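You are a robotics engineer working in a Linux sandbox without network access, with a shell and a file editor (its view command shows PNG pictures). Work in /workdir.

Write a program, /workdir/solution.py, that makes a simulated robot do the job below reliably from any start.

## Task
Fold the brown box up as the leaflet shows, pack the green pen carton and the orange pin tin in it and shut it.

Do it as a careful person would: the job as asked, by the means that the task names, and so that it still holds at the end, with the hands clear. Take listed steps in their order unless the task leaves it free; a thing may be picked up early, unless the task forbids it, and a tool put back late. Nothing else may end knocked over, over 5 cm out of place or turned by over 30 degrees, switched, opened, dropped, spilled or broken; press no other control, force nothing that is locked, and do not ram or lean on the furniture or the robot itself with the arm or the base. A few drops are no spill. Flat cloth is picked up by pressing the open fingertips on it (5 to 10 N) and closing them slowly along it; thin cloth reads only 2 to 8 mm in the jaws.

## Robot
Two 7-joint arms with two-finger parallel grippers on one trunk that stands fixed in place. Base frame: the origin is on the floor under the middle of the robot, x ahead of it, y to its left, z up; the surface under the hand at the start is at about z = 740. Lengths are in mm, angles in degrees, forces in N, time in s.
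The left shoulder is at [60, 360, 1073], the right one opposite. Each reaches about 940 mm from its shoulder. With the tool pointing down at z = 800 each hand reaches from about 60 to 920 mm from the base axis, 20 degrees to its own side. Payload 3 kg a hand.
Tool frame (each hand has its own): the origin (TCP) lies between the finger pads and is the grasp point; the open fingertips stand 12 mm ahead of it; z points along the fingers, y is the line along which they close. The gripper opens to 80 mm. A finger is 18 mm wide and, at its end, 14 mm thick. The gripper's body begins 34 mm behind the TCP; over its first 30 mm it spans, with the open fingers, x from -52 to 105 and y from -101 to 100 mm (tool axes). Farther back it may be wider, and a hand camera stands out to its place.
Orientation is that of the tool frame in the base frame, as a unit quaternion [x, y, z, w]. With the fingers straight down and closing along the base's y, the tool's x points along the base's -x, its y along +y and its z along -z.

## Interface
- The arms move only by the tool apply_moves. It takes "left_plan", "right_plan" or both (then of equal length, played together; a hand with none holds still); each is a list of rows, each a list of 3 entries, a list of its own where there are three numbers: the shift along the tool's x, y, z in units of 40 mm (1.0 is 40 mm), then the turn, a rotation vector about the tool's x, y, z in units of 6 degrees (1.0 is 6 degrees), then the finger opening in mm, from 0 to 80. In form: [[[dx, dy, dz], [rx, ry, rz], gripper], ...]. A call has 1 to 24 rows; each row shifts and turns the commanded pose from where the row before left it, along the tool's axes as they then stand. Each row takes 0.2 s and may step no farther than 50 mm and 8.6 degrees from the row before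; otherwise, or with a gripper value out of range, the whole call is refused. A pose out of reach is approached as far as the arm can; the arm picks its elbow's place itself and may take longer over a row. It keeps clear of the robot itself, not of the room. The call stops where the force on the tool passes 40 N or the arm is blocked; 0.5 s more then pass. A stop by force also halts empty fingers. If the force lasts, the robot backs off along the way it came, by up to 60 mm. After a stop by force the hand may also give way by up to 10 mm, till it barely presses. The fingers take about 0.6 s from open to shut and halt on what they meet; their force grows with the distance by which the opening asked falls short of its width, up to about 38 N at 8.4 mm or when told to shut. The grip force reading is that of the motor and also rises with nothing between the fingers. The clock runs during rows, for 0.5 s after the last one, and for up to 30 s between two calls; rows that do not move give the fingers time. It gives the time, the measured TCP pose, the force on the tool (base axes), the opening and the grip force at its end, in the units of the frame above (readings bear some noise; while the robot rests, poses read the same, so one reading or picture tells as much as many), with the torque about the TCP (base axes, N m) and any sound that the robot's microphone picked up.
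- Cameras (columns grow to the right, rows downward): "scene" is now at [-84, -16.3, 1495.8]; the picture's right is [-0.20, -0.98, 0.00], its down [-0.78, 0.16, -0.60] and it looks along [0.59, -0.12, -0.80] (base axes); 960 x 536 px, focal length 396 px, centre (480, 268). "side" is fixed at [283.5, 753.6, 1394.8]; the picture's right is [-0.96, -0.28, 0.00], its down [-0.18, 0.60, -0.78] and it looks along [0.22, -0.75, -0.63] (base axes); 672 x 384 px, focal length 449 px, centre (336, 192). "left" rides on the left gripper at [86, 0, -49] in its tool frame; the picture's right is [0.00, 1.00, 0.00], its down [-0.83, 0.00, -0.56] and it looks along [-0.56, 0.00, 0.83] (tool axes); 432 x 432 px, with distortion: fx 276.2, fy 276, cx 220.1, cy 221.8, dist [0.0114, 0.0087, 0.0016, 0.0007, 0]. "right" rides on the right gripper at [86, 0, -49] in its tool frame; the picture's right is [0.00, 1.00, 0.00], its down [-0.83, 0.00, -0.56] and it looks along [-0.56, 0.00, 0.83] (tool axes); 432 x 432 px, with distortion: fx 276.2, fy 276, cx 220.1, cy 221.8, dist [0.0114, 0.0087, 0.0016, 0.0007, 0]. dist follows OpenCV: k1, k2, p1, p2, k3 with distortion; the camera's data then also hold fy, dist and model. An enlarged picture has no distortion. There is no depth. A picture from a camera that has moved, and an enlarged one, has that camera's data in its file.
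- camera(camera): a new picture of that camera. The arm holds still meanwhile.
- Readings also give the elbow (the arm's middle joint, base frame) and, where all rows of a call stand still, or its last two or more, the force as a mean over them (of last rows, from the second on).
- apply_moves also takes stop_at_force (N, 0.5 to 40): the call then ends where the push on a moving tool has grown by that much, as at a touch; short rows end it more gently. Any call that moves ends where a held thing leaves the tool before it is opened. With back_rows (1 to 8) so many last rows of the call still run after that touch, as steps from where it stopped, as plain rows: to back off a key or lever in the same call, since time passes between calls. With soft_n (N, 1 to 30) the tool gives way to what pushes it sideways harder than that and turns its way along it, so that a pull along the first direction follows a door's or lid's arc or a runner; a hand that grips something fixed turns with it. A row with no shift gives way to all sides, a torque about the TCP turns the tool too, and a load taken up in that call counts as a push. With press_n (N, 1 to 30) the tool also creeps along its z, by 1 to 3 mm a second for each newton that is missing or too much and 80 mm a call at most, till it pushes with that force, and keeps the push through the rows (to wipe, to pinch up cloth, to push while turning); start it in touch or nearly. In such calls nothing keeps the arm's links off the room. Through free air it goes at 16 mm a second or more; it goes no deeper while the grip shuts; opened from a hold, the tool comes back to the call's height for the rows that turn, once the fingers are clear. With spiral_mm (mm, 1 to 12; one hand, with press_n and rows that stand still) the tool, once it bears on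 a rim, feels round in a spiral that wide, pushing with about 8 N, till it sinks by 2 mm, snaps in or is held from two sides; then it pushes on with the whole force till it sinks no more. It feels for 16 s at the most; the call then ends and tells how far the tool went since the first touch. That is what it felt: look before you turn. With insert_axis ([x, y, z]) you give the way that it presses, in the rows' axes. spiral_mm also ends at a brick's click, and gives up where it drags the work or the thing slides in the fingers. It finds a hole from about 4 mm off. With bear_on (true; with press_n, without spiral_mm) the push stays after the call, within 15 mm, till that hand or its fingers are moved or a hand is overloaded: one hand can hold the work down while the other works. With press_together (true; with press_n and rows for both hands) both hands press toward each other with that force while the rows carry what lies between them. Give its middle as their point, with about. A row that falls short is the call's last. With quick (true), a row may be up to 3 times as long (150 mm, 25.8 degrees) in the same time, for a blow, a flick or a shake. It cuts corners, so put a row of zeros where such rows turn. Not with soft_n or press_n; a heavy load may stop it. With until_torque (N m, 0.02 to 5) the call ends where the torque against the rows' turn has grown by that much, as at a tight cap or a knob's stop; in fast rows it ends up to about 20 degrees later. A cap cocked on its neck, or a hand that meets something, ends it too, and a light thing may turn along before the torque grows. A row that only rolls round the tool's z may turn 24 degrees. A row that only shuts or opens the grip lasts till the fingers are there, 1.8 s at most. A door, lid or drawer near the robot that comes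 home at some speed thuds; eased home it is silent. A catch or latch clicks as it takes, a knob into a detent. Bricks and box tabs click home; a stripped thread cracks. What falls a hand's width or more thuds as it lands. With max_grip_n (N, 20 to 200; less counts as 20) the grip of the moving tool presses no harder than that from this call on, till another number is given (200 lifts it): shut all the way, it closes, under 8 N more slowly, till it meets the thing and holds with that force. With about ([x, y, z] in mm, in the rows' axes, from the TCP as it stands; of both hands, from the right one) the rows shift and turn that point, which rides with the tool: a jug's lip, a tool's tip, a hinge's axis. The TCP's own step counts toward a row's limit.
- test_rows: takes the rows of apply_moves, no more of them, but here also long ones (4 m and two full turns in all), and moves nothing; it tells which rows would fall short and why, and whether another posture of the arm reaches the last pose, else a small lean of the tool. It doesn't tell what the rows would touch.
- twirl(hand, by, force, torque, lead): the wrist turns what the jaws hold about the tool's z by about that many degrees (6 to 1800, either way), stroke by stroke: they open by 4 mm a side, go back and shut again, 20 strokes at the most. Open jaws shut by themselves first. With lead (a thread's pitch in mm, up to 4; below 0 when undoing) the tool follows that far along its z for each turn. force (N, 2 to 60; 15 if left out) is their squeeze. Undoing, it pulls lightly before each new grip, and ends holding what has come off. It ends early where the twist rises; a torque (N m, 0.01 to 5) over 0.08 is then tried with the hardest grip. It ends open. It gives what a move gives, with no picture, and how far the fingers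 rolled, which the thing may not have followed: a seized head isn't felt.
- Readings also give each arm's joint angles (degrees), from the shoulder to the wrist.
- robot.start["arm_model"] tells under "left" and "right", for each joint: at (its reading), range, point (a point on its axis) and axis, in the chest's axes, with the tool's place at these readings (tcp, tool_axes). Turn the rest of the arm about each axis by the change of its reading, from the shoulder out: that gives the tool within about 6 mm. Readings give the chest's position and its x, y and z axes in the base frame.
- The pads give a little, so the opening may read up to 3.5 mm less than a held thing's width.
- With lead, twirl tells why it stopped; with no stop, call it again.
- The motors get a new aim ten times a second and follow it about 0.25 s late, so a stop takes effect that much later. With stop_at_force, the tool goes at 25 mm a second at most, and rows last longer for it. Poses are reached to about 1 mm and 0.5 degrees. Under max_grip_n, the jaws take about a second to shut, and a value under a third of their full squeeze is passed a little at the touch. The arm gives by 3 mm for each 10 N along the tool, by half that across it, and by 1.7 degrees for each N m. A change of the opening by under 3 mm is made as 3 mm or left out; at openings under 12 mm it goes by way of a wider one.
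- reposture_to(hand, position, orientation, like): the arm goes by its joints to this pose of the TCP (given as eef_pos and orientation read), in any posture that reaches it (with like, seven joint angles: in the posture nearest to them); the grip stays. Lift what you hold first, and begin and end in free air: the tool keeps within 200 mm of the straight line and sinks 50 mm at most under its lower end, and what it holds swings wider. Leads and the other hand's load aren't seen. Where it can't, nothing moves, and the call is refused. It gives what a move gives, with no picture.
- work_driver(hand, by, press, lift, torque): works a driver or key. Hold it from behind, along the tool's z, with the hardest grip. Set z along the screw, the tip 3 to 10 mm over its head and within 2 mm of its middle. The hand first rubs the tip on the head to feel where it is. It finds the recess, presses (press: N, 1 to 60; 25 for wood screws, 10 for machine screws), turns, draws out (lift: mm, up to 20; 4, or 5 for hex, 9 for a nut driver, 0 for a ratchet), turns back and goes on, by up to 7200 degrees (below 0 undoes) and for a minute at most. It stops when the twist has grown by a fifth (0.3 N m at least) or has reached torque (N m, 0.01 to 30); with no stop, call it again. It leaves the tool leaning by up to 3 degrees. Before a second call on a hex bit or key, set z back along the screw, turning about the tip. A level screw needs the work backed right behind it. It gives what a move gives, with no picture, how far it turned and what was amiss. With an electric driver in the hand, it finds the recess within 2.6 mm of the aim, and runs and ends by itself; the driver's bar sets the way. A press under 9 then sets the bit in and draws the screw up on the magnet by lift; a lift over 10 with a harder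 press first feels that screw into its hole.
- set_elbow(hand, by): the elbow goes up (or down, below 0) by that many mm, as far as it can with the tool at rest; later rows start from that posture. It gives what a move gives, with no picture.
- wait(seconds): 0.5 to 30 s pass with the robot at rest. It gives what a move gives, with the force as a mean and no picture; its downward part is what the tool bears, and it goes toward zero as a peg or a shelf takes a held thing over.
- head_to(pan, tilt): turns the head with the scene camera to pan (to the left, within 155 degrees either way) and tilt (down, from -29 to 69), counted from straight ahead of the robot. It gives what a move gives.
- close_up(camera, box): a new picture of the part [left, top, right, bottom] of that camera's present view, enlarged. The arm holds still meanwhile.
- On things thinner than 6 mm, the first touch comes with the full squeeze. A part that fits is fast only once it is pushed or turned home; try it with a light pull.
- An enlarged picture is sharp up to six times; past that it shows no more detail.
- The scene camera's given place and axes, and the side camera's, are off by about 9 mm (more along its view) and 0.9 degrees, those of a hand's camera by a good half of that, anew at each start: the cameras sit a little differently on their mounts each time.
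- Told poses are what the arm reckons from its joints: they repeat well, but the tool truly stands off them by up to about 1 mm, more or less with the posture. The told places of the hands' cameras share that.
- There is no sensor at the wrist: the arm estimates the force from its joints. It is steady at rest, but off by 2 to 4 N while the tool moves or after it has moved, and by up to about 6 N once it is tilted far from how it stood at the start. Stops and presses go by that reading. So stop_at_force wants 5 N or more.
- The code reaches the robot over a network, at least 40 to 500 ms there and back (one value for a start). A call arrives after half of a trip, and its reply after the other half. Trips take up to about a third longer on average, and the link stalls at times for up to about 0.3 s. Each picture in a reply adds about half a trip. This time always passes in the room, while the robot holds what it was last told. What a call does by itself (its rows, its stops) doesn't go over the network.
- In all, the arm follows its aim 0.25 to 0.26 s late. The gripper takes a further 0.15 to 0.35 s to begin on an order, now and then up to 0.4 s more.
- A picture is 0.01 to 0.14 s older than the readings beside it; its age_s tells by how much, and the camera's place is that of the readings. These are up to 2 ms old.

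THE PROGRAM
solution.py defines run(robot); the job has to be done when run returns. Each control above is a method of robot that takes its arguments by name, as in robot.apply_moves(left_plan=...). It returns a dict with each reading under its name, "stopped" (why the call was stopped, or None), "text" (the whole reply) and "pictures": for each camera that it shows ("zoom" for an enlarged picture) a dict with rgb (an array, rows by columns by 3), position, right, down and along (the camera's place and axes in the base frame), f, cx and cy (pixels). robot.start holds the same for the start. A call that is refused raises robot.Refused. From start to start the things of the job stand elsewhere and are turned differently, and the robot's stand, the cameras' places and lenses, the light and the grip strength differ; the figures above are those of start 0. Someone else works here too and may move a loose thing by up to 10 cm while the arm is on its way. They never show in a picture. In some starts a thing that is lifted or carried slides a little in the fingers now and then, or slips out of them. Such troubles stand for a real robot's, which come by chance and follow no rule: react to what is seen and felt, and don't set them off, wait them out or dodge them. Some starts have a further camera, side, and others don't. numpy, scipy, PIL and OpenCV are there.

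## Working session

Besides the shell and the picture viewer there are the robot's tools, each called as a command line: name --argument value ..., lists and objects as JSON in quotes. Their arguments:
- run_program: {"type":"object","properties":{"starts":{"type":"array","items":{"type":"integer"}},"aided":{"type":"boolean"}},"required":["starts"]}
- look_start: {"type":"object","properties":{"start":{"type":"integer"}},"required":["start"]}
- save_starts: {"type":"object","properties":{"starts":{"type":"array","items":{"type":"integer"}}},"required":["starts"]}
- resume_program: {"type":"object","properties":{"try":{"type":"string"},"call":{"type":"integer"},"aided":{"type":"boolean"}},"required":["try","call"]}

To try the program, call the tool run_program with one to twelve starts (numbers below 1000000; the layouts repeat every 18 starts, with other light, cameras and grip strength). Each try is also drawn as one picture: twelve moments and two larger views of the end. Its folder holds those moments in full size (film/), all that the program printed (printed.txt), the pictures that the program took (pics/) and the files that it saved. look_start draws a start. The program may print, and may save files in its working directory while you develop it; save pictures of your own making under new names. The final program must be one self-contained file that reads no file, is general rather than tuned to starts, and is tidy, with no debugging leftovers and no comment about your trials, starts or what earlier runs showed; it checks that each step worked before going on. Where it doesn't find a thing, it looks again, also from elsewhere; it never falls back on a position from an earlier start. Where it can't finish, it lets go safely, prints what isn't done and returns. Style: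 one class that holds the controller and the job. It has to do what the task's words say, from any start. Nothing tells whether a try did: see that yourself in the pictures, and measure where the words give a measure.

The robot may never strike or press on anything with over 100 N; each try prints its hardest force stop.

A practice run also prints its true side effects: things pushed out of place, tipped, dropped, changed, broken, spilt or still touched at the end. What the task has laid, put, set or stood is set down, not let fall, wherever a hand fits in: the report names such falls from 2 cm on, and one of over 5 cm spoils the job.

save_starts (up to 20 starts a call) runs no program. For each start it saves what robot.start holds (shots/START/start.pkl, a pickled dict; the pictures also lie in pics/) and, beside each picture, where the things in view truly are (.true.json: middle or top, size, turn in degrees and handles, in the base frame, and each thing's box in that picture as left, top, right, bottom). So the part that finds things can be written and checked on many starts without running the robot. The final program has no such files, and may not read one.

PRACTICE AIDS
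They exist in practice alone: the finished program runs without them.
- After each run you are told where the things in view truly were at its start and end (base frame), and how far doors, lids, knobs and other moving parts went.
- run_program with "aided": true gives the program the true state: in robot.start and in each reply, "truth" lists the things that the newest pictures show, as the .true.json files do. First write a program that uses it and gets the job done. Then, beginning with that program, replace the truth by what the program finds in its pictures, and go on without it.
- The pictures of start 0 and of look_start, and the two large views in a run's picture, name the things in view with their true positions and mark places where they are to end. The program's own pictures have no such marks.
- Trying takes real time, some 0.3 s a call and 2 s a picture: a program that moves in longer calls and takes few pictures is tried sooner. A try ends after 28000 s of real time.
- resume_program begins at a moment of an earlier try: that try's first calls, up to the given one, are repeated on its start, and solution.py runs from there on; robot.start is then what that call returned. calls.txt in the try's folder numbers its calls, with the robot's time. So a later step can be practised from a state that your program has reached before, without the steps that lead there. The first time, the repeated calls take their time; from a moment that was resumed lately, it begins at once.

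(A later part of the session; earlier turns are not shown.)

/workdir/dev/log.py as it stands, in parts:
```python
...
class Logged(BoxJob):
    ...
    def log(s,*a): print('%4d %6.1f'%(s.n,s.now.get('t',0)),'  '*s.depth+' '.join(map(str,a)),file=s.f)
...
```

run_program --starts '[0,2,10,17,6,8]' --aided true

```text
start 0: the program ran to its end; ended at 1029 s after 487 calls; force stops 3, the hardest at 43 N; side effects: none; picture: runs/059_start0/film.png
truly, at the start (base frame, mm): brown box middle [574.0, 65.0, 741.0], turned -14.0 degrees; green pen carton middle [402.0, -190.0, 749.0], turned 144.0 degrees; brown box inside top [575.0, 67.0, 743.0], turned -14.0 degrees; orange pin tin middle [562.0, -185.0, 749.0], turned 175.0 degrees; brown box left back ear middle [485.0, 198.0, 741.0], turned to 0.0 degrees (shut 90.0, open 0.0); brown box back wall middle [601.0, 171.0, 741.0], turned to -0.0 degrees (shut 90.0, open 0.0); brown box left side middle [459.0, 94.0, 741.0], turned to 0.0 degrees (shut 90.0, open 0.0); brown box left lid wing middle [522.0, 302.0, 741.0], turned to 0.0 degrees (shut 90.0, open 0.0); brown box lid middle [626.0, 272.0, 741.0], turned to 0.0 degrees (shut 90.0, open 0.0); brown box right back ear middle [716.0, 140.0, 741.0], turned to 0.0 degrees (shut 90.0, open 0.0); brown box inner wall middle [533.0, -100.0, 741.0], turned to -0.0 degrees (shut 90.0, open 0.0); brown box left front ear middle [433.0, -10.0, 741.0], turned to -0.0 degrees (shut 90.0, open 0.0); brown box front wall middle [548.0, -41.0, 741.0], turned to -0.0 degrees (shut 90.0, open 0.0); brown box right side middle [690.0, 36.0, 741.0], turned to 0.0 degrees (shut 90.0, open 0.0); brown box wall top middle [540.0, -71.0, 741.0],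 turned to -0.0 degrees (shut 90.0, open 0.0); brown box right lid wing middle [732.0, 249.0, 741.0], turned to 0.0 degrees (shut 90.0, open 0.0)
truly, at the end (base frame, mm): brown box middle [493.0, -67.0, 741.0], turned -7.0 degrees; green pen carton middle [707.0, -180.0, 749.0], turned -120.0 degrees; brown box inside top [493.0, -65.0, 743.0], turned -7.0 degrees; orange pin tin middle [792.0, -228.0, 749.0], turned -170.0 degrees; thumb nut middle [580.0, 650.0, 747.0], turned 90.0 degrees; brown box lid flap middle [526.0, 198.0, 859.0], turned to 62.7 degrees (shut 90.0, open 0.0); die spring middle [660.0, 650.0, 752.0], turned 90.0 degrees
truly, parts that move: brown box left back ear turns from 90 (shut) to 0 (open) degrees: 0 at the start, -22.4 to 162.3 on the way, 94 at the end; brown box back wall turns from 90 (shut) to 0 (open) degrees: -0 at the start, -0.1 to 90.6 on the way, 23.5 at the end; brown box left side turns from 90 (shut) to 0 (open) degrees: 0 at the start, 0 to 144.4 on the way, 89.9 at the end; brown box left lid wing turns from 90 (shut) to 0 (open) degrees: 0 at the start, 0 to 161.5 on the way, 94.9 at the end; brown box lid turns from 90 (shut) to 0 (open) degrees: 0 at the start, -0.7 to 19.1 on the way, 4.7 at the end; brown box right back ear turns from 90 (shut) to 0 (open) degrees: 0 at the start, -19.8 to 160.4 on the way, 93 at the end; brown box inner wall turns from 90 (shut) to 0 (open) degrees: -0 at the start, -0 to 124 on the way, 102.9 at the end; brown box left front ear turns from 90 (shut) to 0 (open) degrees: -0 at the start, -22.4 to 153.2 on the way, 89.6 at the end
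Stopped: folding the back wall up failed. Not done: folding the back wall up; packing the green pen carton; packing the orange pin tin; shutting the lid.
calls 487 t 1028.5

start 2: the program ran to its end; ended at 1031 s after 483 calls; force stops 1, the hardest at 40 N; side effects: none; picture: runs/059_start2/film.png
truly, at the start (base frame, mm): brown box middle [463.0, 215.0, 741.0], turned -18.0 degrees; green pen carton middle [331.0, -44.0, 749.0], turned -58.0 degrees; brown box inside top [464.0, 217.0, 743.0], turned -18.0 degrees; orange pin tin middle [500.0, -65.0, 749.0], turned -158.0 degrees; brown box back wall middle [497.0, 319.0, 741.0], turned to -0.0 degrees (shut 90.0, open 0.0); brown box left back ear middle [384.0, 354.0, 741.0], turned to 0.0 degrees (shut 90.0, open 0.0); brown box left side middle [350.0, 252.0, 741.0], turned to 0.0 degrees (shut 90.0, open 0.0); brown box lid middle [530.0, 418.0, 741.0], turned to 0.0 degrees (shut 90.0, open 0.0); brown box right back ear middle [610.0, 280.0, 741.0], turned to 0.0 degrees (shut 90.0, open 0.0); brown box right side middle [576.0, 178.0, 741.0], turned to 0.0 degrees (shut 90.0, open 0.0); brown box left lid wing middle [428.0, 455.0, 741.0], turned to 0.0 degrees (shut 90.0, open 0.0); brown box front wall middle [429.0, 111.0, 741.0], turned to -0.0 degrees (shut 90.0, open 0.0); brown box left front ear middle [316.0, 150.0, 741.0], turned to -0.0 degrees (shut 90.0, open 0.0); brown box right lid wing middle [634.0, 387.0, 741.0], turned to 0.0 degrees (shut 90.0, open 0.0); brown box wall top middle [419.0, 82.0, 741.0], turned to -0.0 degrees (shut 90.0, open 0.0); brown box right front ear middle [542.0, 76.0, 741.0], turned to -0.0 degrees (shut 90.0, open 0.0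)
truly, at the end (base frame, mm): brown box middle [399.0, -38.0, 741.0], turned 0.0 degrees; green pen carton middle [400.0, -55.0, 752.0], turned -180.0 degrees; brown box inside top [399.0, -37.0, 743.0], turned 0.0 degrees; orange pin tin middle [400.0, -2.0, 752.0], turned -129.0 degrees; thumb nut middle [530.0, 750.0, 747.0], turned 90.0 degrees; die spring middle [610.0, 750.0, 752.0], turned 90.0 degrees
truly, parts that move: brown box back wall turns from 90 (shut) to 0 (open) degrees: -0 at the start, -0.1 to 90.6 on the way, 87.8 at the end; brown box left back ear turns from 90 (shut) to 0 (open) degrees: 0 at the start, -22.7 to 162.6 on the way, 89.5 at the end; brown box left side turns from 90 (shut) to 0 (open) degrees: 0 at the start, 0 to 144.5 on the way, 90.9 at the end; brown box lid turns from 90 (shut) to 0 (open) degrees: 0 at the start, -0.9 to 93.6 on the way, 93.6 at the end; brown box right back ear turns from 90 (shut) to 0 (open) degrees: 0 at the start, -19.7 to 161.5 on the way, 89.5 at the end; brown box right side turns from 90 (shut) to 0 (open) degrees: 0 at the start, 0 to 143.5 on the way, 91 at the end; brown box left lid wing turns from 90 (shut) to 0 (open) degrees: 0 at the start, 0 to 162.6 on the way, 95.2 at the end; brown box front wall turns from 90 (shut) to 0 (open) degrees: -0 at the start, -0 to 91.9 on the way, 89.6 at the end
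The box is folded, packed and shut.
calls 483 t 1030.9

start 10: the program ran to its end; ended at 1002 s after 445 calls; force stops 0; side effects: none; picture: runs/059_start10/film.png
truly, at the start (base frame, mm): brown box middle [418.0, 260.0, 742.0], turned -17.0 degrees; green pen carton middle [424.0, -39.0, 749.0], turned -98.0 degrees; brown box inside top [419.0, 262.0, 743.0], turned -17.0 degrees; orange pin tin middle [518.0, -19.0, 749.0], turned -121.0 degrees; brown box right front ear middle [500.0, 122.0, 742.0], turned to 0.0 degrees (shut 90.0, open 0.0); brown box left back ear middle [337.0, 398.0, 742.0], turned to -0.0 degrees (shut 90.0, open 0.0); brown box back wall middle [451.0, 365.0, 742.0], turned to -0.1 degrees (shut 90.0, open 0.0); brown box left lid wing middle [379.0, 499.0, 742.0], turned to -0.0 degrees (shut 90.0, open 0.0); brown box inner wall middle [368.0, 98.0, 742.0], turned to 0.0 degrees (shut 90.0, open 0.0); brown box wall top middle [377.0, 127.0, 742.0], turned to -0.0 degrees (shut 90.0, open 0.0); brown box lid middle [482.0, 464.0, 742.0], turned to 0.1 degrees (shut 90.0, open 0.0); brown box left side middle [305.0, 296.0, 742.0], turned to -0.0 degrees (shut 90.0, open 0.0); brown box front wall middle [386.0, 156.0, 742.0], turned to 0.0 degrees (shut 90.0, open 0.0); brown box right side middle [532.0, 225.0, 742.0], turned to -0.0 degrees (shut 90.0, open 0.0); brown box right back ear middle [564.0, 328.0, 742.0], turned to -0.0 degrees (shut 90.0, open 0.0); brown box lid flap middle [511.0, 559.0, 741.0], turned to -0.0 degrees (shut 90.0, open 0.0)
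truly, at the end (base frame, mm): brown box middle [440.0, 0.0, 741.0], turned 0.0 degrees; green pen carton middle [708.0, -24.0, 749.0], turned -105.0 degrees; brown box inside top [440.0, 2.0, 743.0], turned 0.0 degrees; orange pin tin middle [754.0, -84.0, 749.0], turned 164.0 degrees; brown box lid flap middle [438.0, 267.0, 858.0], turned to 64.2 degrees (shut 90.0, open 0.0); brown box left lid wing middle [355.0, 193.0, 819.0], turned to 98.2 degrees (shut 90.0, open 0.0); brown box lid middle [439.0, 200.0, 799.0], turned to 4.7 degrees (shut 90.0, open 0.0); brown box right lid wing middle [523.0, 194.0, 819.0], turned to 96.5 degrees (shut 90.0, open 0.0); thumb nut middle [580.0, 800.0, 747.0], turned 90.0 degrees
truly, parts that move: brown box right front ear turns from 90 (shut) to 0 (open) degrees: 0 at the start, -21.7 to 157.5 on the way, 89.6 at the end; brown box left back ear turns from 90 (shut) to 0 (open) degrees: -0 at the start, -27.4 to 162 on the way, 94.1 at the end; brown box back wall turns from 90 (shut) to 0 (open) degrees: -0.1 at the start, -0.2 to 90.6 on the way, 23.2 at the end; brown box left lid wing turns from 90 (shut) to 0 (open) degrees: -0 at the start, -0 to 166.6 on the way, 98.2 at the end; brown box inner wall turns from 90 (shut) to 0 (open) degrees: 0 at the start, 0 to 121.2 on the way, 104.3 at the end; brown box wall top turns from 90 (shut) to 0 (open) degrees: -0 at the start, -0 to 85.5 on the way, 74.7 at the end; brown box lid turns from 90 (shut) to 0 (open) degrees: 0.1 at the start, -0.4 to 19.5 on the way, 4.7 at the end; brown box left side turns from 90 (shut) to 0 (open) degrees: -0 at the start, -0 to 146.2 on the way, 90.9 at the end
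Stopped: folding the back wall up failed. Not done: folding the back wall up; packing the green pen carton; packing the orange pin tin; shutting the lid.
calls 445 t 1001.4

start 17: the program ran to its end; ended at 497 s after 253 calls; force stops 2, the hardest at 40 N; side effects: sbox on the floor; picture: runs/059_start17/film.png
truly, at the start (base frame, mm): brown box middle [448.0, 276.0, 741.0], turned -13.0 degrees; green pen carton middle [404.0, -44.0, 749.0], turned 102.0 degrees; brown box inside top [449.0, 278.0, 743.0], turned -13.0 degrees; orange pin tin middle [624.0, 46.0, 749.0], turned 79.0 degrees; brown box left side middle [332.0, 303.0, 741.0], turned to 0.0 degrees (shut 90.0, open 0.0); brown box back wall middle [473.0, 383.0, 741.0], turned to -0.0 degrees (shut 90.0, open 0.0); brown box left back ear middle [357.0, 408.0, 741.0], turned to 0.0 degrees (shut 90.0, open 0.0); brown box left front ear middle [308.0, 198.0, 741.0], turned to -0.0 degrees (shut 90.0, open 0.0); brown box front wall middle [424.0, 170.0, 741.0], turned to -0.0 degrees (shut 90.0, open 0.0); brown box right side middle [564.0, 249.0, 741.0], turned to 0.0 degrees (shut 90.0, open 0.0); brown box lid middle [496.0, 484.0, 741.0], turned to 0.0 degrees (shut 90.0, open 0.0); brown box left lid wing middle [392.0, 512.0, 741.0], turned to 0.0 degrees (shut 90.0, open 0.0); brown box wall top middle [417.0, 140.0, 741.0], turned to -0.0 degrees (shut 90.0, open 0.0); brown box right back ear middle [588.0, 354.0, 741.0], turned to 0.0 degrees (shut 90.0, open 0.0); brown box right front ear middle [540.0, 144.0, 741.0], turned to -0.0 degrees (shut 90.0, open 0.0); brown box inner wall middle [410.0, 110.0, 741.0], turned to -0.0 degrees (shut 90.0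, open 0.0)
truly, at the end (base frame, mm): brown box middle [976.0, -381.0, 2.0], turned 168.0 degrees; green pen carton middle [299.0, -34.0, 749.0], turned 90.0 degrees; brown box inside top [975.0, -383.0, 3.0], turned 168.0 degrees; orange pin tin middle [734.0, -70.0, 749.0], turned 79.0 degrees; thumb nut middle [580.0, 800.0, 747.0], turned 90.0 degrees
truly, parts that move: brown box left side turns from 90 (shut) to 0 (open) degrees: 0 at the start, 0 to 145.1 on the way, 84 at the end; brown box back wall turns from 90 (shut) to 0 (open) degrees: -0 at the start, -1.4 to 6.3 on the way, -1.4 at the end; brown box left back ear turns from 90 (shut) to 0 (open) degrees: 0 at the start, -24.3 to 0.2 on the way, -9.7 at the end; brown box left front ear turns from 90 (shut) to 0 (open) degrees: -0 at the start, -24.3 to 154.6 on the way, 86.2 at the end; brown box front wall turns from 90 (shut) to 0 (open) degrees: -0 at the start, -0 to 90.6 on the way, 19.3 at the end; brown box right side turns from 90 (shut) to 0 (open) degrees: 0 at the start, 0 to 144.6 on the way, 82.8 at the end; brown box lid turns from 90 (shut) to 0 (open) degrees: 0 at the start, -0.5 to 9.7 on the way, -0.5 at the end; brown box left lid wing turns from 90 (shut) to 0 (open) degrees: 0 at the start, 0 to 0.5 on the way, 0.5 at the end
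Stopped: the box can't be made out. Not done: rolling the front wall over them; folding the back ears in; folding the lid's flap; folding the lid's left wing; folding the lid's right wing; folding the back wall up; packing the green pen carton; packing the orange pin tin; shutting the lid.
calls 250 t 496.7

start 6: the program ran to its end; ended at 1138 s after 503 calls; force stops 1, the hardest at 40 N; side effects: none; picture: runs/059_start6/film.png
truly, at the start (base frame, mm): brown box middle [535.0, 147.0, 741.0], turned 23.0 degrees; green pen carton middle [533.0, -15.0, 752.0], turned -170.0 degrees; brown box inside top [534.0, 149.0, 743.0], turned 23.0 degrees; orange pin tin middle [704.0, 22.0, 751.0], turned -156.0 degrees; brown box left front ear middle [468.0, 1.0, 741.0], turned to -0.0 degrees (shut 90.0, open 0.0); brown box right lid wing middle [548.0, 389.0, 741.0], turned to 0.0 degrees (shut 90.0, open 0.0); brown box inner wall middle [602.0, -9.0, 741.0], turned to 0.0 degrees (shut 90.0, open 0.0); brown box wall top middle [590.0, 19.0, 741.0], turned to 0.0 degrees (shut 90.0, open 0.0); brown box right back ear middle [602.0, 293.0, 741.0], turned to 0.0 degrees (shut 90.0, open 0.0); brown box lid middle [450.0, 343.0, 741.0], turned to 0.0 degrees (shut 90.0, open 0.0); brown box front wall middle [578.0, 47.0, 741.0], turned to -0.0 degrees (shut 90.0, open 0.0); brown box back wall middle [492.0, 248.0, 741.0], turned to 0.0 degrees (shut 90.0, open 0.0); brown box lid flap middle [411.0, 435.0, 741.0], turned to 0.0 degrees (shut 90.0, open 0.0); brown box left side middle [425.0, 100.0, 742.0], turned to 0.0 degrees (shut 90.0, open 0.0); brown box right side middle [644.0, 195.0, 741.0], turned to 0.0 degrees (shut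 90.0, open 0.0); brown box left lid wing middle [350.0, 304.0, 741.0], turned to 0.0 degrees (shut 90.0, open 0.0)
truly, at the end (base frame, mm): brown box middle [586.0, 10.0, 741.0], turned 16.0 degrees; green pen carton middle [590.0, -6.0, 752.0], turned -164.0 degrees; brown box inside top [585.0, 11.0, 743.0], turned 16.0 degrees; orange pin tin middle [577.0, 43.0, 752.0], turned -125.0 degrees
truly, parts that move: brown box left front ear turns from 90 (shut) to 0 (open) degrees: -0 at the start, -23.8 to 155.5 on the way, 89.6 at the end; brown box right lid wing turns from 90 (shut) to 0 (open) degrees: 0 at the start, 0 to 162.2 on the way, 95.1 at the end; brown box inner wall turns from 90 (shut) to 0 (open) degrees: 0 at the start, 0 to 126.5 on the way, 98.7 at the end; brown box wall top turns from 90 (shut) to 0 (open) degrees: 0 at the start, 0 to 87.7 on the way, 80.5 at the end; brown box right back ear turns from 90 (shut) to 0 (open) degrees: 0 at the start, -23.7 to 163 on the way, 89.5 at the end; brown box lid turns from 90 (shut) to 0 (open) degrees: 0 at the start, -0.9 to 94.1 on the way, 94.1 at the end; brown box front wall turns from 90 (shut) to 0 (open) degrees: -0 at the start, -0.1 to 91.1 on the way, 89.6 at the end; brown box back wall turns from 90 (shut) to 0 (open) degrees: 0 at the start, -0.2 to 90.6 on the way, 87.8 at the end
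The box is folded, packed and shut.
calls 503 t 1137.7

start 8: the program ran to its end; ended at 560 s after 281 calls; force stops 4, the hardest at 43 N; side effects: none; picture: runs/059_start8/film.png
truly, at the start (base frame, mm): brown box middle [538.0, 124.0, 742.0], turned -23.0 degrees; green pen carton middle [481.0, -225.0, 749.0], turned 102.0 degrees; brown box inside top [539.0, 125.0, 743.0], turned -23.0 degrees; orange pin tin middle [741.0, -204.0, 749.0], turned 16.0 degrees; brown box inner wall middle [471.0, -33.0, 742.0], turned to 0.0 degrees (shut 90.0, open 0.0); brown box wall top middle [483.0, -5.0, 742.0], turned to -0.0 degrees (shut 90.0, open 0.0); brown box right front ear middle [606.0, -22.0, 742.0], turned to 0.0 degrees (shut 90.0, open 0.0); brown box front wall middle [495.0, 23.0, 742.0], turned to 0.0 degrees (shut 90.0, open 0.0); brown box back wall middle [581.0, 224.0, 742.0], turned to -0.1 degrees (shut 90.0, open 0.0); brown box left side middle [428.0, 170.0, 742.0], turned to -0.0 degrees (shut 90.0, open 0.0); brown box left back ear middle [470.0, 269.0, 742.0], turned to -0.0 degrees (shut 90.0, open 0.0); brown box right side middle [648.0, 77.0, 742.0], turned to -0.0 degrees (shut 90.0, open 0.0); brown box right back ear middle [690.0, 176.0, 742.0], turned to -0.0 degrees (shut 90.0, open 0.0); brown box left front ear middle [386.0, 71.0, 742.0], turned to -0.0 degrees (shut 90.0, open 0.0); brown box lid middle [621.0, 320.0, 742.0], turned to 0.1 degrees (shut 90.0, open 0.0); brown box left lid wing middle [523.0, 365.0, 742.0], turned to -0.0 degrees (shut 90.0, open 0.0)
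truly, at the end (base frame, mm): brown box middle [501.0, -103.0, 741.0], turned -1.0 degrees; green pen carton middle [792.0, -276.0, 749.0], turned 0.0 degrees; brown box inside top [501.0, -102.0, 743.0], turned -1.0 degrees; orange pin tin middle [741.0, -204.0, 749.0], turned 16.0 degrees; thumb nut middle [680.0, 600.0, 747.0], turned 90.0 degrees; brown box wall top middle [498.0, -218.0, 788.0], turned to 46.0 degrees (shut 90.0, open 0.0); brown box inner wall middle [499.0, -193.0, 802.0], turned to 59.5 degrees (shut 90.0, open 0.0)
truly, parts that move: brown box inner wall turns from 90 (shut) to 0 (open) degrees: 0 at the start, 0 to 125.9 on the way, 59.5 at the end; brown box wall top turns from 90 (shut) to 0 (open) degrees: -0 at the start, -0 to 89.2 on the way, 46 at the end; brown box right front ear turns from 90 (shut) to 0 (open) degrees: 0 at the start, -20.4 to 158.5 on the way, 92.3 at the end; brown box front wall turns from 90 (shut) to 0 (open) degrees: 0 at the start, -0.1 to 91.1 on the way, 52.2 at the end; brown box back wall turns from 90 (shut) to 0 (open) degrees: -0.1 at the start, -0.5 to 3.8 on the way, 0 at the end; brown box left side turns from 90 (shut) to 0 (open) degrees: -0 at the start, -0 to 144.5 on the way, 84.1 at the end; brown box left back ear turns from 90 (shut) to 0 (open) degrees: -0 at the start, -22.6 to -0 on the way, -8.5 at the end; brown box right side turns from 90 (shut) to 0 (open) degrees: -0 at the start, -0 to 143.7 on the way, 83.6 at the end
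Stopped: rolling the front wall over them failed. Not done: rolling the front wall over them; folding the back ears in; folding the lid's flap; folding the lid's left wing; folding the lid's right wing; folding the back wall up; packing the green pen carton; packing the orange pin tin; shutting the lid.
calls 281 t 560.4
```

```bash
cd /workdir; cat > lg.sh <<'E'
#!/bin/sh
# lg.sh run from-pattern lines : compact log
awk -v p="$2" '$0~p{q=1} q' runs/$1/log.txt | grep -v "route\|posture\|\. l cmd.*o 79" | sed -E 's/ (LS|RS|LFE|RFE|LBE|RBE)=(8[3-9]|9[0-4])//g; s/^ *([0-9]+) +[0-9.]+/\1/; s/  +/ /g; s/the force on the tool passed its limit/LIMIT/; s/stopped in //' | cut -c1-${4:-135} | head -$3
E
chmod +x lg.sh; echo "## 17"; ./lg.sh 059_start17 "> roll_front_wall" 42; echo "## 8"; ./lg.sh 059_start8 "> roll_front_wall" 50
```

```text
## 17
200 > roll_front_wall
202 ~ FW=71 
203 ~ FW=82 [553. 81. -3. 2.]
204 ~ FW=88 
205 ~ BW=3 IW=46 WT=11 
206 ~ BW=0 IW=59 WT=15 [553. 81. -3. 0.]
207 ~ IW=72 WT=20 
208 ~ IW=92 
209 ~ IW=109 
210 ~ IW=121 
210 . r cmd [ 0. -66.5 26. ] off [ 0.9 -1.4 3.2] a2.0 F [-2. -6. 7.] o 35.3
210 > seat_front_wall
211 STOP row 2 (right hand): LIMIT at 40 N (t [[-2.0, -0.0, 0.0], [1.0, -1.0, 3.0]]
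211 interrupted: row 2 (right hand): LIMIT 
211 > withdraw
212 ~ IW=111 WT=14 [553. 76. -3. 0.]
213 ~ BW=6 FW=61 IW=107 L=10 WT=10 [553. 77. -4. 15.]
215 ~ L=7 
218 ~ FW=52 IW=104 L=4 [553. 68. -4. 27.]
219 ~ BW=-1 FW=18 IW=98 L=-0 WT=6 [ 401. -538. 45. 72.]
219 ==== 5 rolling the front wall over them
219 > hold left [ 0. 148. 3.] 80
225 ~ FW=21 RBE=6 [ 532. -127. 86. 74.]
227 ~ IW=106 WT=2 
228 match right False est [604.5 41.9 2.3] FW=21 LBE=-2 RBE=-9 | err [ 73.5 169.9 -83.7] IW=106 RBE=7 LBE=-10
230 ~ RBE=2 [ 323. -592. 45. 72.]
230 . r cmd [-118.2 -627.8 307.7] off [-0.8 -0.3 -4.1] a0.6 F [0. 0. 0.] o 52.3 j [-136. 63. 120. 145. -50. 83. -31.]
232 match scene False est [541.4 80.1 -6.2] FW=90 WT=4 IW=14 LBE=-2 RBE=-9 | err [218.4 672.1 -51.2] IW=108 FW=19 RBE=2 LBE=-10
232 > search
232 match scene False est [ 815.1 -486. 67.7] FW=90 WT=4 IW=13 LBE=-2 RBE=-7 | err [492.1 106. 22.7] IW=108 FW=19 RBE=2 LBE=-10
233 ! right hand out of reach, approached as far as the arm can: row 12 (row 12: the arm is stretched; short by 6.0 mm and 1.0 degrees)
233 ~ [ 899. -602. 140. 72.]
234 ! right hand out of reach, approached as far as the arm can: row 1 (row 1: the arm is stretched; short by 26.0 mm and 5.0 degrees)
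234 ~ [ 899. -604. 140. 72.]
235 match right False est [ 754.8 -451.1 54.8] FW=21 LBE=-2 RBE=-7 | err [-144.2 152.9 -85.2] IW=108 WT=3 RBE=2 LBE=-10
236 ~ [ 322. -592. 45. 71.]
238 match scene False est [ 813.5 -489.2 68.2] FW=69 LBE=-2 RBE=-4 | err [491.5 103.8 23.2] IW=108 WT=4 FW=21 RBE=2 LBE=-10
238 > search
238 match scene False est [ 813.5 -489. 68. ] FW=69 LBE=-2 RBE=-1 | err [491.5 104. 23. ] IW=108 WT=4 FW=21 RBE=2 LBE=-10
239 ! right hand out of reach, approached as far as the arm can: row 12 (row 12: the arm is stretched; short by 7.0 mm and 1.0 degrees)
239 ~ [ 898. -606. 141. 71.]
240 ! right hand out of reach, approached as far as the arm can: row 1 (row 1: the arm is stretched; short by 27.0 mm and 5.0 degrees)
## 8
156 > roll_front_wall
158 ~ FW=72 IW=56 
159 ~ FW=83 
160 ~ FW=86 
161 ~ IW=62 
162 ~ IW=73 WT=11 
163 ~ IW=85 
164 ~ FW=89 IW=99 WT=16 
165 ~ IW=113 
166 ~ IW=122 
166 > seat_front_wall
167 STOP row 5 (right hand): the held thing left the tool; the commanded pose [[-1.0, -0.0, 1.0], [-5.0, 2.0, 1.0]]
168 ~ IW=126 WT=20 [ 497. -125. -1. 0.]
169 ~ WT=29 
170 ~ IW=123 WT=44 
170 . r cmd [ 0. -76. 22.] off [ 0.4 -2.2 2.1] a0.2 F [-4. -7. 6.] o 15.8
171 ~ WT=56 
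171 . r cmd [ 0. -78. 20.] off [ 0.4 -3.2 2.3] a0.4 F [-4. -9. 8.] o 8.6
172 STOP row 10 (right hand): LIMIT at 43 N ( [[-1.0, 1.0, 4.0], [-4.0, -0.0, 4.0]]
173 ~ IW=120 WT=59 
174 . r cmd [ 0. -78. 14.] off [ 1.4 -2.6 6. ] a0.0 F [-4. -8. 20.] o 8.9
175 STOP row 11 (right hand): LIMIT at 41 N ( [[-0.0, -1.0, 2.0], [-1.0, 1.0, 1.0]]
176 ~ [ 499. -124. -1. 0.]
177 ~ [ 497. -124. -2. 0.]
177 . r cmd [ 0. -78. 6.] off [ 0.5 -2.7 8.4] a0.6 F [-4. -7. 25.] o 8.6
178 . r cmd [ 0. -78. 14.] off [ 0.3 -2.7 0.5] a0.4 F [ 1. -4. 8.] o 8.9
180 ~ IW=116 WT=64 
180 . r cmd [ 0. -78. 6.] off [ 1. -1.4 8. ] a0.4 F [ -3. -11. 26.] o 8.9
181 . r cmd [ 0. -78. 5.] off [ 0.7 -1.4 9.1] a0.5 F [ -5. -13. 30.] o 8.9
182 . r cmd [ 0. -78. 14.] off [ 0.6 -1.4 0.1] a0.4 F [ 1. -10. 4.] o 8.9
184 ~ IW=110 WT=70 
184 . r cmd [ 0. -78. 5.] off [ 1.1 -1.2 8.4] a0.1 F [ -2. -15. 28.] o 9.2
185 . r cmd [ 0. -78. 14.] off [ 0.6 -1. -0.4] a0.2 F [ 1. -11. 1.] o 9.2
186 ~ IW=98 WT=56 
186 . r cmd [ 0. -78. 14.] off [-1.5 4.6 1.2] a0.9 F [-1. -2. 5.] o 40.3 j [-29. 35. 41. 137. -55. 26. 60.]
187 ~ IW=70 WT=89 
187 . r cmd [ 0. -70. 3.] off [ 0.5 -0.1 8.3] a0.6 F [-8. -3. 26.] o 40.3
188 ~ FW=52 WT=44 
190 match right True est [ 497.2 -123.4 -1.5] FW=53 WT=29 IW=86 LBE=-8 RBE=-2 | err [-0. 0.2 -0.1] RBE=-7 IW=71 WT=44
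190 => False est [ 497.2 -123.4 -1.5] FW=53 WT=29 IW=86 LBE=-8 RBE=-2 | err [-0. 0.2 -0.1] RBE=-7 IW=71 WT=44
190 ==== 5 rolling the front wall over them
191 > hold left [ 0. 148. 3.] 80
197 match right True est [ 496.9 -124.2 -1.4] FW=53 WT=29 IW=86 LBE=-8 RBE=-3 | err [-0.3 -0.3 -0.1] RBE=-7 IW=71 WT=44
197 > roll_front_wall
198 ~ 
199 ~ FW=87 IW=65 
200 ~ BW=3 FW=91 IW=58 LFE=97 RFE=96 WT=50 [ 499. -122. -1. 3.]
200 . r cmd [ 0. -97.6 52.2] off [ 1.7 -6.3 0.9] a0.6 F [ -3. -15. 5.] o 43.2
200 interrupted: the inner wall has caught on the ears
200 > withdraw
```

```bash
cd /workdir; ls; ls runs | tail -30; wc -l src/*; cat src/a_model.py
```

```text
__pycache__
b.sh
dev
ed.py
lg.sh
loc.py
m0.png
m1.png
m2.png
mk.sh
mont.py
pics
runs
shots
sim.py
solution.py
src
start0
t1.py
t2.py
t3.py
t4.py
t5.py
t6.py
t7.py
t8.py
t_arms.py
t_arms2.py
t_arms3.py
t_cal.py
t_cal2.py
t_cal3.py
t_col.py
t_fw.py
t_geo.py
t_guard.py
t_kin.py
t_like.py
t_list.py
t_loc.py
t_m.py
t_match.py
t_plan.py
t_post.py
t_rect.py
t_roll.py
t_roll2.py
t_seat.py
t_show.py
t_tin.py
t_tmp.py
t_top.py
t_v2.py
t_vis.py
v1.py
043_start9
044_start9
045_start9
046_start9
047_start9
048_start2
048_start6
048_start9
049_start9
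050_start9
051_start9
052_start9
053_start9
054_start9
055_start0
055_start10
056_start10
057_start0
057_start10
057_start12
057_start17
057_start2
057_start6
058_start0
059_start0
059_start10
059_start17
059_start2
059_start6
059_start8
  295 src/a_model.py
  164 src/b_move.py
  241 src/c_see.py
  184 src/d_room.py
  380 src/e_fold.py
 1264 total
"""Folds the brown box as its leaflet shows, packs the pen carton and the pin tin, and shuts it.

Lengths are in mm, angles in degrees. Work on the box is described in the box's own frame: the origin
is on the table under the middle of its floor, y runs from the front wall to the lid and z is up.
A "place" is x, y and yaw on the table. A hand's position is that of the middle between its fingertips.
"""
import re
from contextlib import suppress
from itertools import product
from types import SimpleNamespace

import cv2
import numpy as np
from scipy.ndimage import distance_transform_edt, map_coordinates
from scipy.optimize import least_squares
from scipy.spatial.transform import Rotation

EX, EY, EZ = np.eye(3)
TABLE = 740.0


# ---------------------------------------------------------------- geometry

def rot(axis, angle):
    return cv2.Rodrigues(np.radians(angle) * np.asarray(axis, float))[0]


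def pose(position, turn=np.eye(3)):
    result = np.eye(4)
    result[:3, :3], result[:3, 3] = turn, position
    return result


def frame(place, height=0.0):
    return pose([place[0], place[1], TABLE + height], rot(EZ, place[2]))


def carried(transform, points):
    return np.asarray(points, float) @ transform[:3, :3].T + transform[:3, 3]


def spread(places, points):
    """The x and y of points, given in a thing's own frame, for each of the thing's places."""
    places, points = np.asarray(places, float)[..., None, :], np.asarray(points, float)
    cos, sin = np.cos(np.radians(places[..., 2])), np.sin(np.radians(places[..., 2]))
    return np.stack([places[..., 0] + cos * points[:, 0] - sin * points[:, 1],
                     places[..., 1] + sin * points[:, 0] + cos * points[:, 1]], -1)


def shifted(a, b):
    """How far a place is from another, with a degree counting as 2 mm."""
    return np.linalg.norm((np.asarray(a) - b) * (1, 1, 2), axis=-1)


def apart(a, b):
    """The distance and the angle between two poses."""
    return (np.linalg.norm(a[:3, 3] - b[:3, 3]),
            np.degrees(Rotation.from_matrix(a[:3, :3].T @ b[:3, :3]).magnitude()))


def between(a, b, share):
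    turn = Rotation.from_matrix(a[:3, :3].T @ b[:3, :3]).as_rotvec()
    return pose(a[:3, 3] + share * (b[:3, 3] - a[:3, 3]),
                a[:3, :3] @ Rotation.from_rotvec(share * turn).as_matrix())


def row(a, b, opening):
    """The row of apply_moves that leads from one pose of the tool to another."""
    shift = np.linalg.inv(a) @ b
    turn = Rotation.from_matrix(shift[:3, :3]).as_rotvec(degrees=True)
    return [(shift[:3, 3] / 40).tolist(), (turn / 6).tolist(), float(opening)]


def ray(angle):
    """The direction that rises by this angle from y toward z."""
    return rot(EX, angle) @ EY


# ---------------------------------------------------------------- the robot

HANDS = ("left", "right")
OTHER = {"left": "right", "right": "left"}
OUTWARD = {"left": 1, "right": -1}
SHOULDER = {hand: np.array([60.0, 360.0 * OUTWARD[hand]]) for hand in HANDS}
REACH = (320, 765)          # from shoulder to wrist, seen from above
SHOULDER_ROOM = 245         # from a wrist to the other arm's shoulder
ELBOW_OUT = np.array([[-126, 40, 121, 160, -44, 53, 32], [-35, 49, 49, 80, -38, 68, 19]])
ELBOW_OUT_AT = (350, 720)   # how far straight ahead of the shoulder these two postures hold the tool
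TIP = 12.3                  # from the TCP to the fingertips
THICK, WIDE = 14.5, 17.5    # a fingertip, along and across the line of closing
ALONG = np.diag([-1.0, 1.0, -1.0])                                       # fingers close along y
ACROSS = {hand: rot(EZ, -90 * OUTWARD[hand]) @ ALONG for hand in HANDS}  # along x, camera outward
PARKED = {hand: pose([400, 540 * OUTWARD[hand], 1060], rot(EZ, -45 * OUTWARD[hand]) @ ALONG)
          for hand in HANDS}


def hand_hull(position, turn, opening):
    """The outermost points of the fingertips, the gripper's body and its camera."""
    points = [(x, y * (opening / 2 + THICK), 0) for x, y in product((-9, 9), (-1, 1))]
    points += [(x, y, -46) for x, y in product((-30, 30), (-101, 101))] + [(-52, 0, -56), (105, 0, -60)]
    return carried(pose(position, turn), points)


# ---------------------------------------------------------------- the box and the goods

def band(half, y0, y1, half_at_end=None):
    end = half_at_end or half
    return [(-half, y0), (half, y0), (end, y1), (-end, y1)]


def panel(parent, hinge, axis, outline):
    """A piece of card that folds up about an axis; points along its rim are kept for finding it."""
    corners = np.array([(x, y, 0.0) for x, y in outline])
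    hinge, axis = np.array([*hinge, 0.0]), np.array(axis, float)
    out, rim = np.cross(EZ, axis), []
    for a, b in zip(corners, np.roll(corners, -1, 0)):
        length = np.linalg.norm(b - a)
        along, count = (b - a) / length, max(1, int(length / 6))
        normal = np.cross(along, EZ) * np.sign(np.cross(along, EZ) @ (a - corners.mean(0)))
        rim += [(a + (b - a) * (i + 0.5) / count, along, normal) for i in range(count)]
    return SimpleNamespace(parent=parent, hinge=hinge, axis=axis, out=out, rim=np.array(rim),
                           length=((corners - hinge) @ out).max(),
                           solid=np.vstack([corners - CARD / 2 * EZ, corners + CARD / 2 * EZ]))


CARD = 3.0
WALL = 55.1                 # from hinge to hinge
LID = 153.1
HALF_X, HALF_Y = 91.5, 81.5
WALL_TOP = np.array([0.0, -79.0, 58.3])
LID_HOLD = (np.array([0.0, 156.0, CARD + 2.1]), rot(EX, 14) @ ACROSS["right"], 70)
FRONT_GRIP = (np.array([0.0, -78.0, 28.0]), ALONG, 3 * CARD)
SIDES = {"left": -1, "right": 1}
ENDS = {"front": -1, "back": 1}
PANELS = {
    "floor": panel(None, (0, 0), EX, band(HALF_X, -HALF_Y, HALF_Y)),
    "front wall": panel("floor", (0, -HALF_Y), -EX, band(93, -HALF_Y, -136.6)),
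    "wall top": panel("front wall", (0, -136.6), -EX, band(89, -136.6, -143.4)),
    "inner wall": panel("wall top", (0, -143.4), -EX, band(89, -143.4, -196.3, 86.3)),
    "back wall": panel("floor", (0, HALF_Y), EX, band(HALF_X, HALF_Y, 136.6)),
    "lid": panel("back wall", (0, 136.6), EX, band(87, 136.6, 289.7)),
    "lid flap": panel("lid", (0, 289.7), EX, band(82.3, 289.7, 335.5, 70.8)),
}
EAR = np.array([(94.5, 78.3), (144.8, 78.3), (144.8, 117.5), (135, 137.8), (94.5, 137.8)])
WING = np.array([(87, 141.5), (100, 145.3), (110.5, 154), (120, 166), (134.3, 193.5), (134.3, 263.4), (87, 282.5)])
for _side, _k in SIDES.items():
    PANELS[f"{_side} side"] = panel("floor", (_k * HALF_X, 0), -_k * EY, [
        (_k * HALF_X, -78.3), (_k * 146.7, -78.3), (_k * 146.7, 78.3), (_k * HALF_X, 78.3)])
    PANELS[f"{_side} lid wing"] = panel("lid", (_k * 87, 232), -_k * EY, WING * (_k, 1))
    for _end, _m in ENDS.items():
        PANELS[f"{_side} {_end} ear"] = panel(f"{_side} side", (0, _m * 78.3), _m * EX, EAR * (_k, _m))


def hangs_on(name, names):
    return name is not None and (name in names or hangs_on(PANELS[name].parent, names))


def panel_frames(place, angles):
    frames = {"floor": frame(place, CARD / 2)}
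    for name, angle in angles.items():
        part = PANELS[name]
        turn = rot(part.axis, angle)
        frames[name] = frames[part.parent] @ pose(part.hinge - turn @ part.hinge, turn)
    return frames


def good(width, outline):
    return SimpleNamespace(width=width, outline=np.array(outline, float),
                           solid=np.array([(x, y, z) for x, y in outline for z in (0, 18)], float))


CARTON, TIN = "green pen carton", "orange pin tin"
GOODS = {CARTON: good(42, list(product((-70, -35, 0, 35, 70), (-21, 21)))),
         TIN: good(54, [(rot(EZ, angle) @ EX)[:2] * 27 for angle in range(0, 360, 15)])}
GRASP_HEIGHT = 7.0


def station(outline, support, *stands):
    """The room that a step takes: the card's outline, what must rest on the table, the hands' farthest stands."""
    hull = np.vstack([hand_hull(position, turn, opening) for _, position, turn, opening in stands])
    corners = np.array(outline, float)
    rim = np.vstack([np.linspace(a, b, 5)[:-1] for a, b in zip(corners, np.roll(corners, -1, 0))])
    return SimpleNamespace(points=np.vstack([np.c_[rim, np.zeros(len(rim))], hull]), outline=corners,
                           support=np.array(support),
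                           wrists=[(hand, position - 220 * turn[:, 2]) for hand, position, turn, _ in stands])


FLAT = [(-88, -200), (88, -200), (147, -138), (147, 138), (135, 264), (71, 336),
        (-71, 336), (-135, 264), (-147, 138), (-147, -138)]
TRAY = [(-94, -84), (94, -84), (135, 190), (135, 264), (71, 336), (-71, 336), (-135, 264), (-135, 190)]
STATIONS = {
    **{(side, hand): station(FLAT, band(70, -110, 150), (OTHER[hand], (-60 * k, -95 * m, 3), ALONG, 80),
                             (hand, (135 * k, 0, 42), rot(EY, -12 * k) @ ACROSS[hand], 0),
                             *((hand, (170 * k, y * m, 0), ACROSS[hand], 0) for y in (0, 55)))
       for side, k in SIDES.items() for hand, m in OUTWARD.items()},
    "front": station(FLAT, band(70, -170, 200), ("left", (0, 148, 3), ALONG, 80), ("right", (0, -245, 3), ALONG, 44),
                     *(("right", (99 * k, -152, 17), ACROSS["right"], 70) for k in SIDES.values())),
    "back ears": station(TRAY, band(80, -85, 85), ("right", WALL_TOP, ACROSS["right"], 80),
                         *(("left", (99 * k, 152, 17), ACROSS["left"], 70) for k in SIDES.values())),
    "lid flap": station(TRAY, band(70, -85, 200), ("right", *LID_HOLD),
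                        ("left", (0, 356, 0), ALONG, 0)),
    **{f"{side} lid wing": station(TRAY, band(70, -85, 200), ("right", *LID_HOLD),
                                   ("left", (158 * k, 236, 0), ACROSS["left"], 0)) for side, k in SIDES.items()},
    "lid": station(TRAY, band(85, -82, 82), ("right", (0, -78, 28), ALONG, 40),
                   ("right", WALL_TOP, rot(EX, 45) @ ACROSS["right"], 60),
                   ("left", (0, 380, 50), rot(EX, -30) @ ALONG, 0), ("left", (0, 45, 60), ALONG, 80)),
}
ORDER = ["front", "back ears", "lid flap", "left lid wing", "right lid wing", "lid"]


# ---------------------------------------------------------------- pictures and the map of the table

def develop(camera, picture):
    """A picture without distortion, sorted by how its colours differ from the table's green."""
    lens = np.array([[picture["f"], 0, picture["cx"]], [0, picture.get("fy", picture["f"]), picture["cy"]], [0, 0, 1]])
    rgb = picture["rgb"]
    if "dist" in picture:
        rgb = cv2.undistort(rgb, lens, np.asarray(picture["dist"], float))
    red, green, blue = np.log(cv2.GaussianBlur(rgb.astype(np.float32), (0, 0), 0.7) + 4).transpose(2, 0, 1)
    warm, cold, lit = red - green, blue - green, red > np.log(30)
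    greenish = (warm < -0.06) & (warm > -0.33) & (cold < -0.03) & (green > np.log(70))
    warm -= np.median(np.append(warm[greenish], [-0.16] * 300))
    cold -= np.median(np.append(cold[greenish], [-0.14] * 300))
    tin = (warm > 0.58) & (cold < -0.38) & (red > np.log(55))
    card = (warm > 0.2) & (warm - cold > 0.3) & lit & ~tin
    table = (abs(warm) < 0.12) & (abs(cold) < 0.11) & lit
    carton = (warm < -0.22) & (cold < -0.05) & (green > np.log(35))
    axes = np.array([picture["right"], picture["down"], picture["along"]]).T
    return SimpleNamespace(camera=camera, lens=lens, pose=pose(picture["position"], axes), light=green,
                           brown=warm - cold / 2, card=card, table=table, masks={CARTON: carton, TIN: tin},
                           vote=np.where(card, 1, np.where(table, -1, -0.25)).astype(np.float32))


def sample(image, pixels):
    return map_coordinates(image, [pixels[..., 1], pixels[..., 0]], order=1, mode="nearest", output=float)


def paint(canvas, points):
    """Fills the convex hull of these pixels."""
    cv2.fillConvexPoly(canvas, cv2.convexHull((np.clip(points, -3000, 3000) * 16).astype(np.int32)), 1, shift=4)
    return canvas


def card_edges(view, pixels, normals, reach):
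    """How far out along each normal the card's edge lies, and where there is one within reach."""
    steps = np.arange(-reach - 3, reach + 3.1, 0.5)
    line = pixels[:, None] + steps[:, None] * normals[:, None]
    brown = sample(view.brown, line)
    plausible = (sample(view.card, line)[:, :-12] > 0.5) & (brown[:, :-12] - brown[:, 12:] > 0.17)
    fall = (brown[:, 4:-8] - brown[:, 8:-4]) * plausible * (1 - 0.3 * (steps[6:-6] / reach) ** 2)
    best = fall.argmax(1)
    window = np.take_along_axis(brown, best[:, None] + np.arange(13), 1)
    inner, outer = window[:, :2].mean(1, keepdims=True), window[:, -2:].mean(1, keepdims=True)
    share = np.clip((window - outer) / np.maximum(inner - outer, 0.05), 0, 1)
    return steps[best] + (share.sum(1) - 0.5) / 2, fall.max(1) > 0.07


CELL = 3.0
MAP_CORNER = np.array([120.0, -560.0])
MAP_POINTS = MAP_CORNER + CELL * np.stack(np.meshgrid(np.arange(310), np.arange(470)), -1)
PLACES = np.array(list(product(range(270, 721, 10), range(-240, 361, 10), range(-30, 31, 6))), float)
NEARBY = np.array(list(product(range(-40, 41, 4), range(-40, 41, 4), np.arange(-6, 6.1, 1.5))))


def cells(points):
    return (np.asarray(points)[..., :2] - MAP_CORNER) / CELL


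def empty_map():
    return np.zeros(MAP_POINTS.shape[:2], np.uint8)


def distance_to(mask):
    """For each cell of the map, the distance to the marked area; below zero within it."""
    mask = mask.astype(bool)
    return CELL * (distance_transform_edt(~mask) - distance_transform_edt(mask))


def least(distances, places, points):
    """For each place of a thing, the least value of a distance map at the thing's points."""
    return sample(distances, cells(spread(places, points))).min(-1)


def reach_margin(hand, wrists):
    distance = np.linalg.norm(wrists - SHOULDER[hand], axis=-1)
    across = np.linalg.norm(wrists - SHOULDER[OTHER[hand]], axis=-1)
    return np.min([distance - REACH[0], REACH[1] - distance, across - SHOULDER_ROOM], 0)


def arm_margin(hand, wrists, points):
    """How well the other arm's wrist, at these points, keeps clear of the bulge at the end of this forearm."""
    back = SHOULDER[hand] - wrists
    length = np.linalg.norm(back, axis=-1, keepdims=True)
    inward = OUTWARD[hand] * back[..., ::-1] * (-1, 1)
    return np.linalg.norm(wrists + (111 * back + 0.2 * (length - 600) * inward) / length - points, axis=-1) - 106
```

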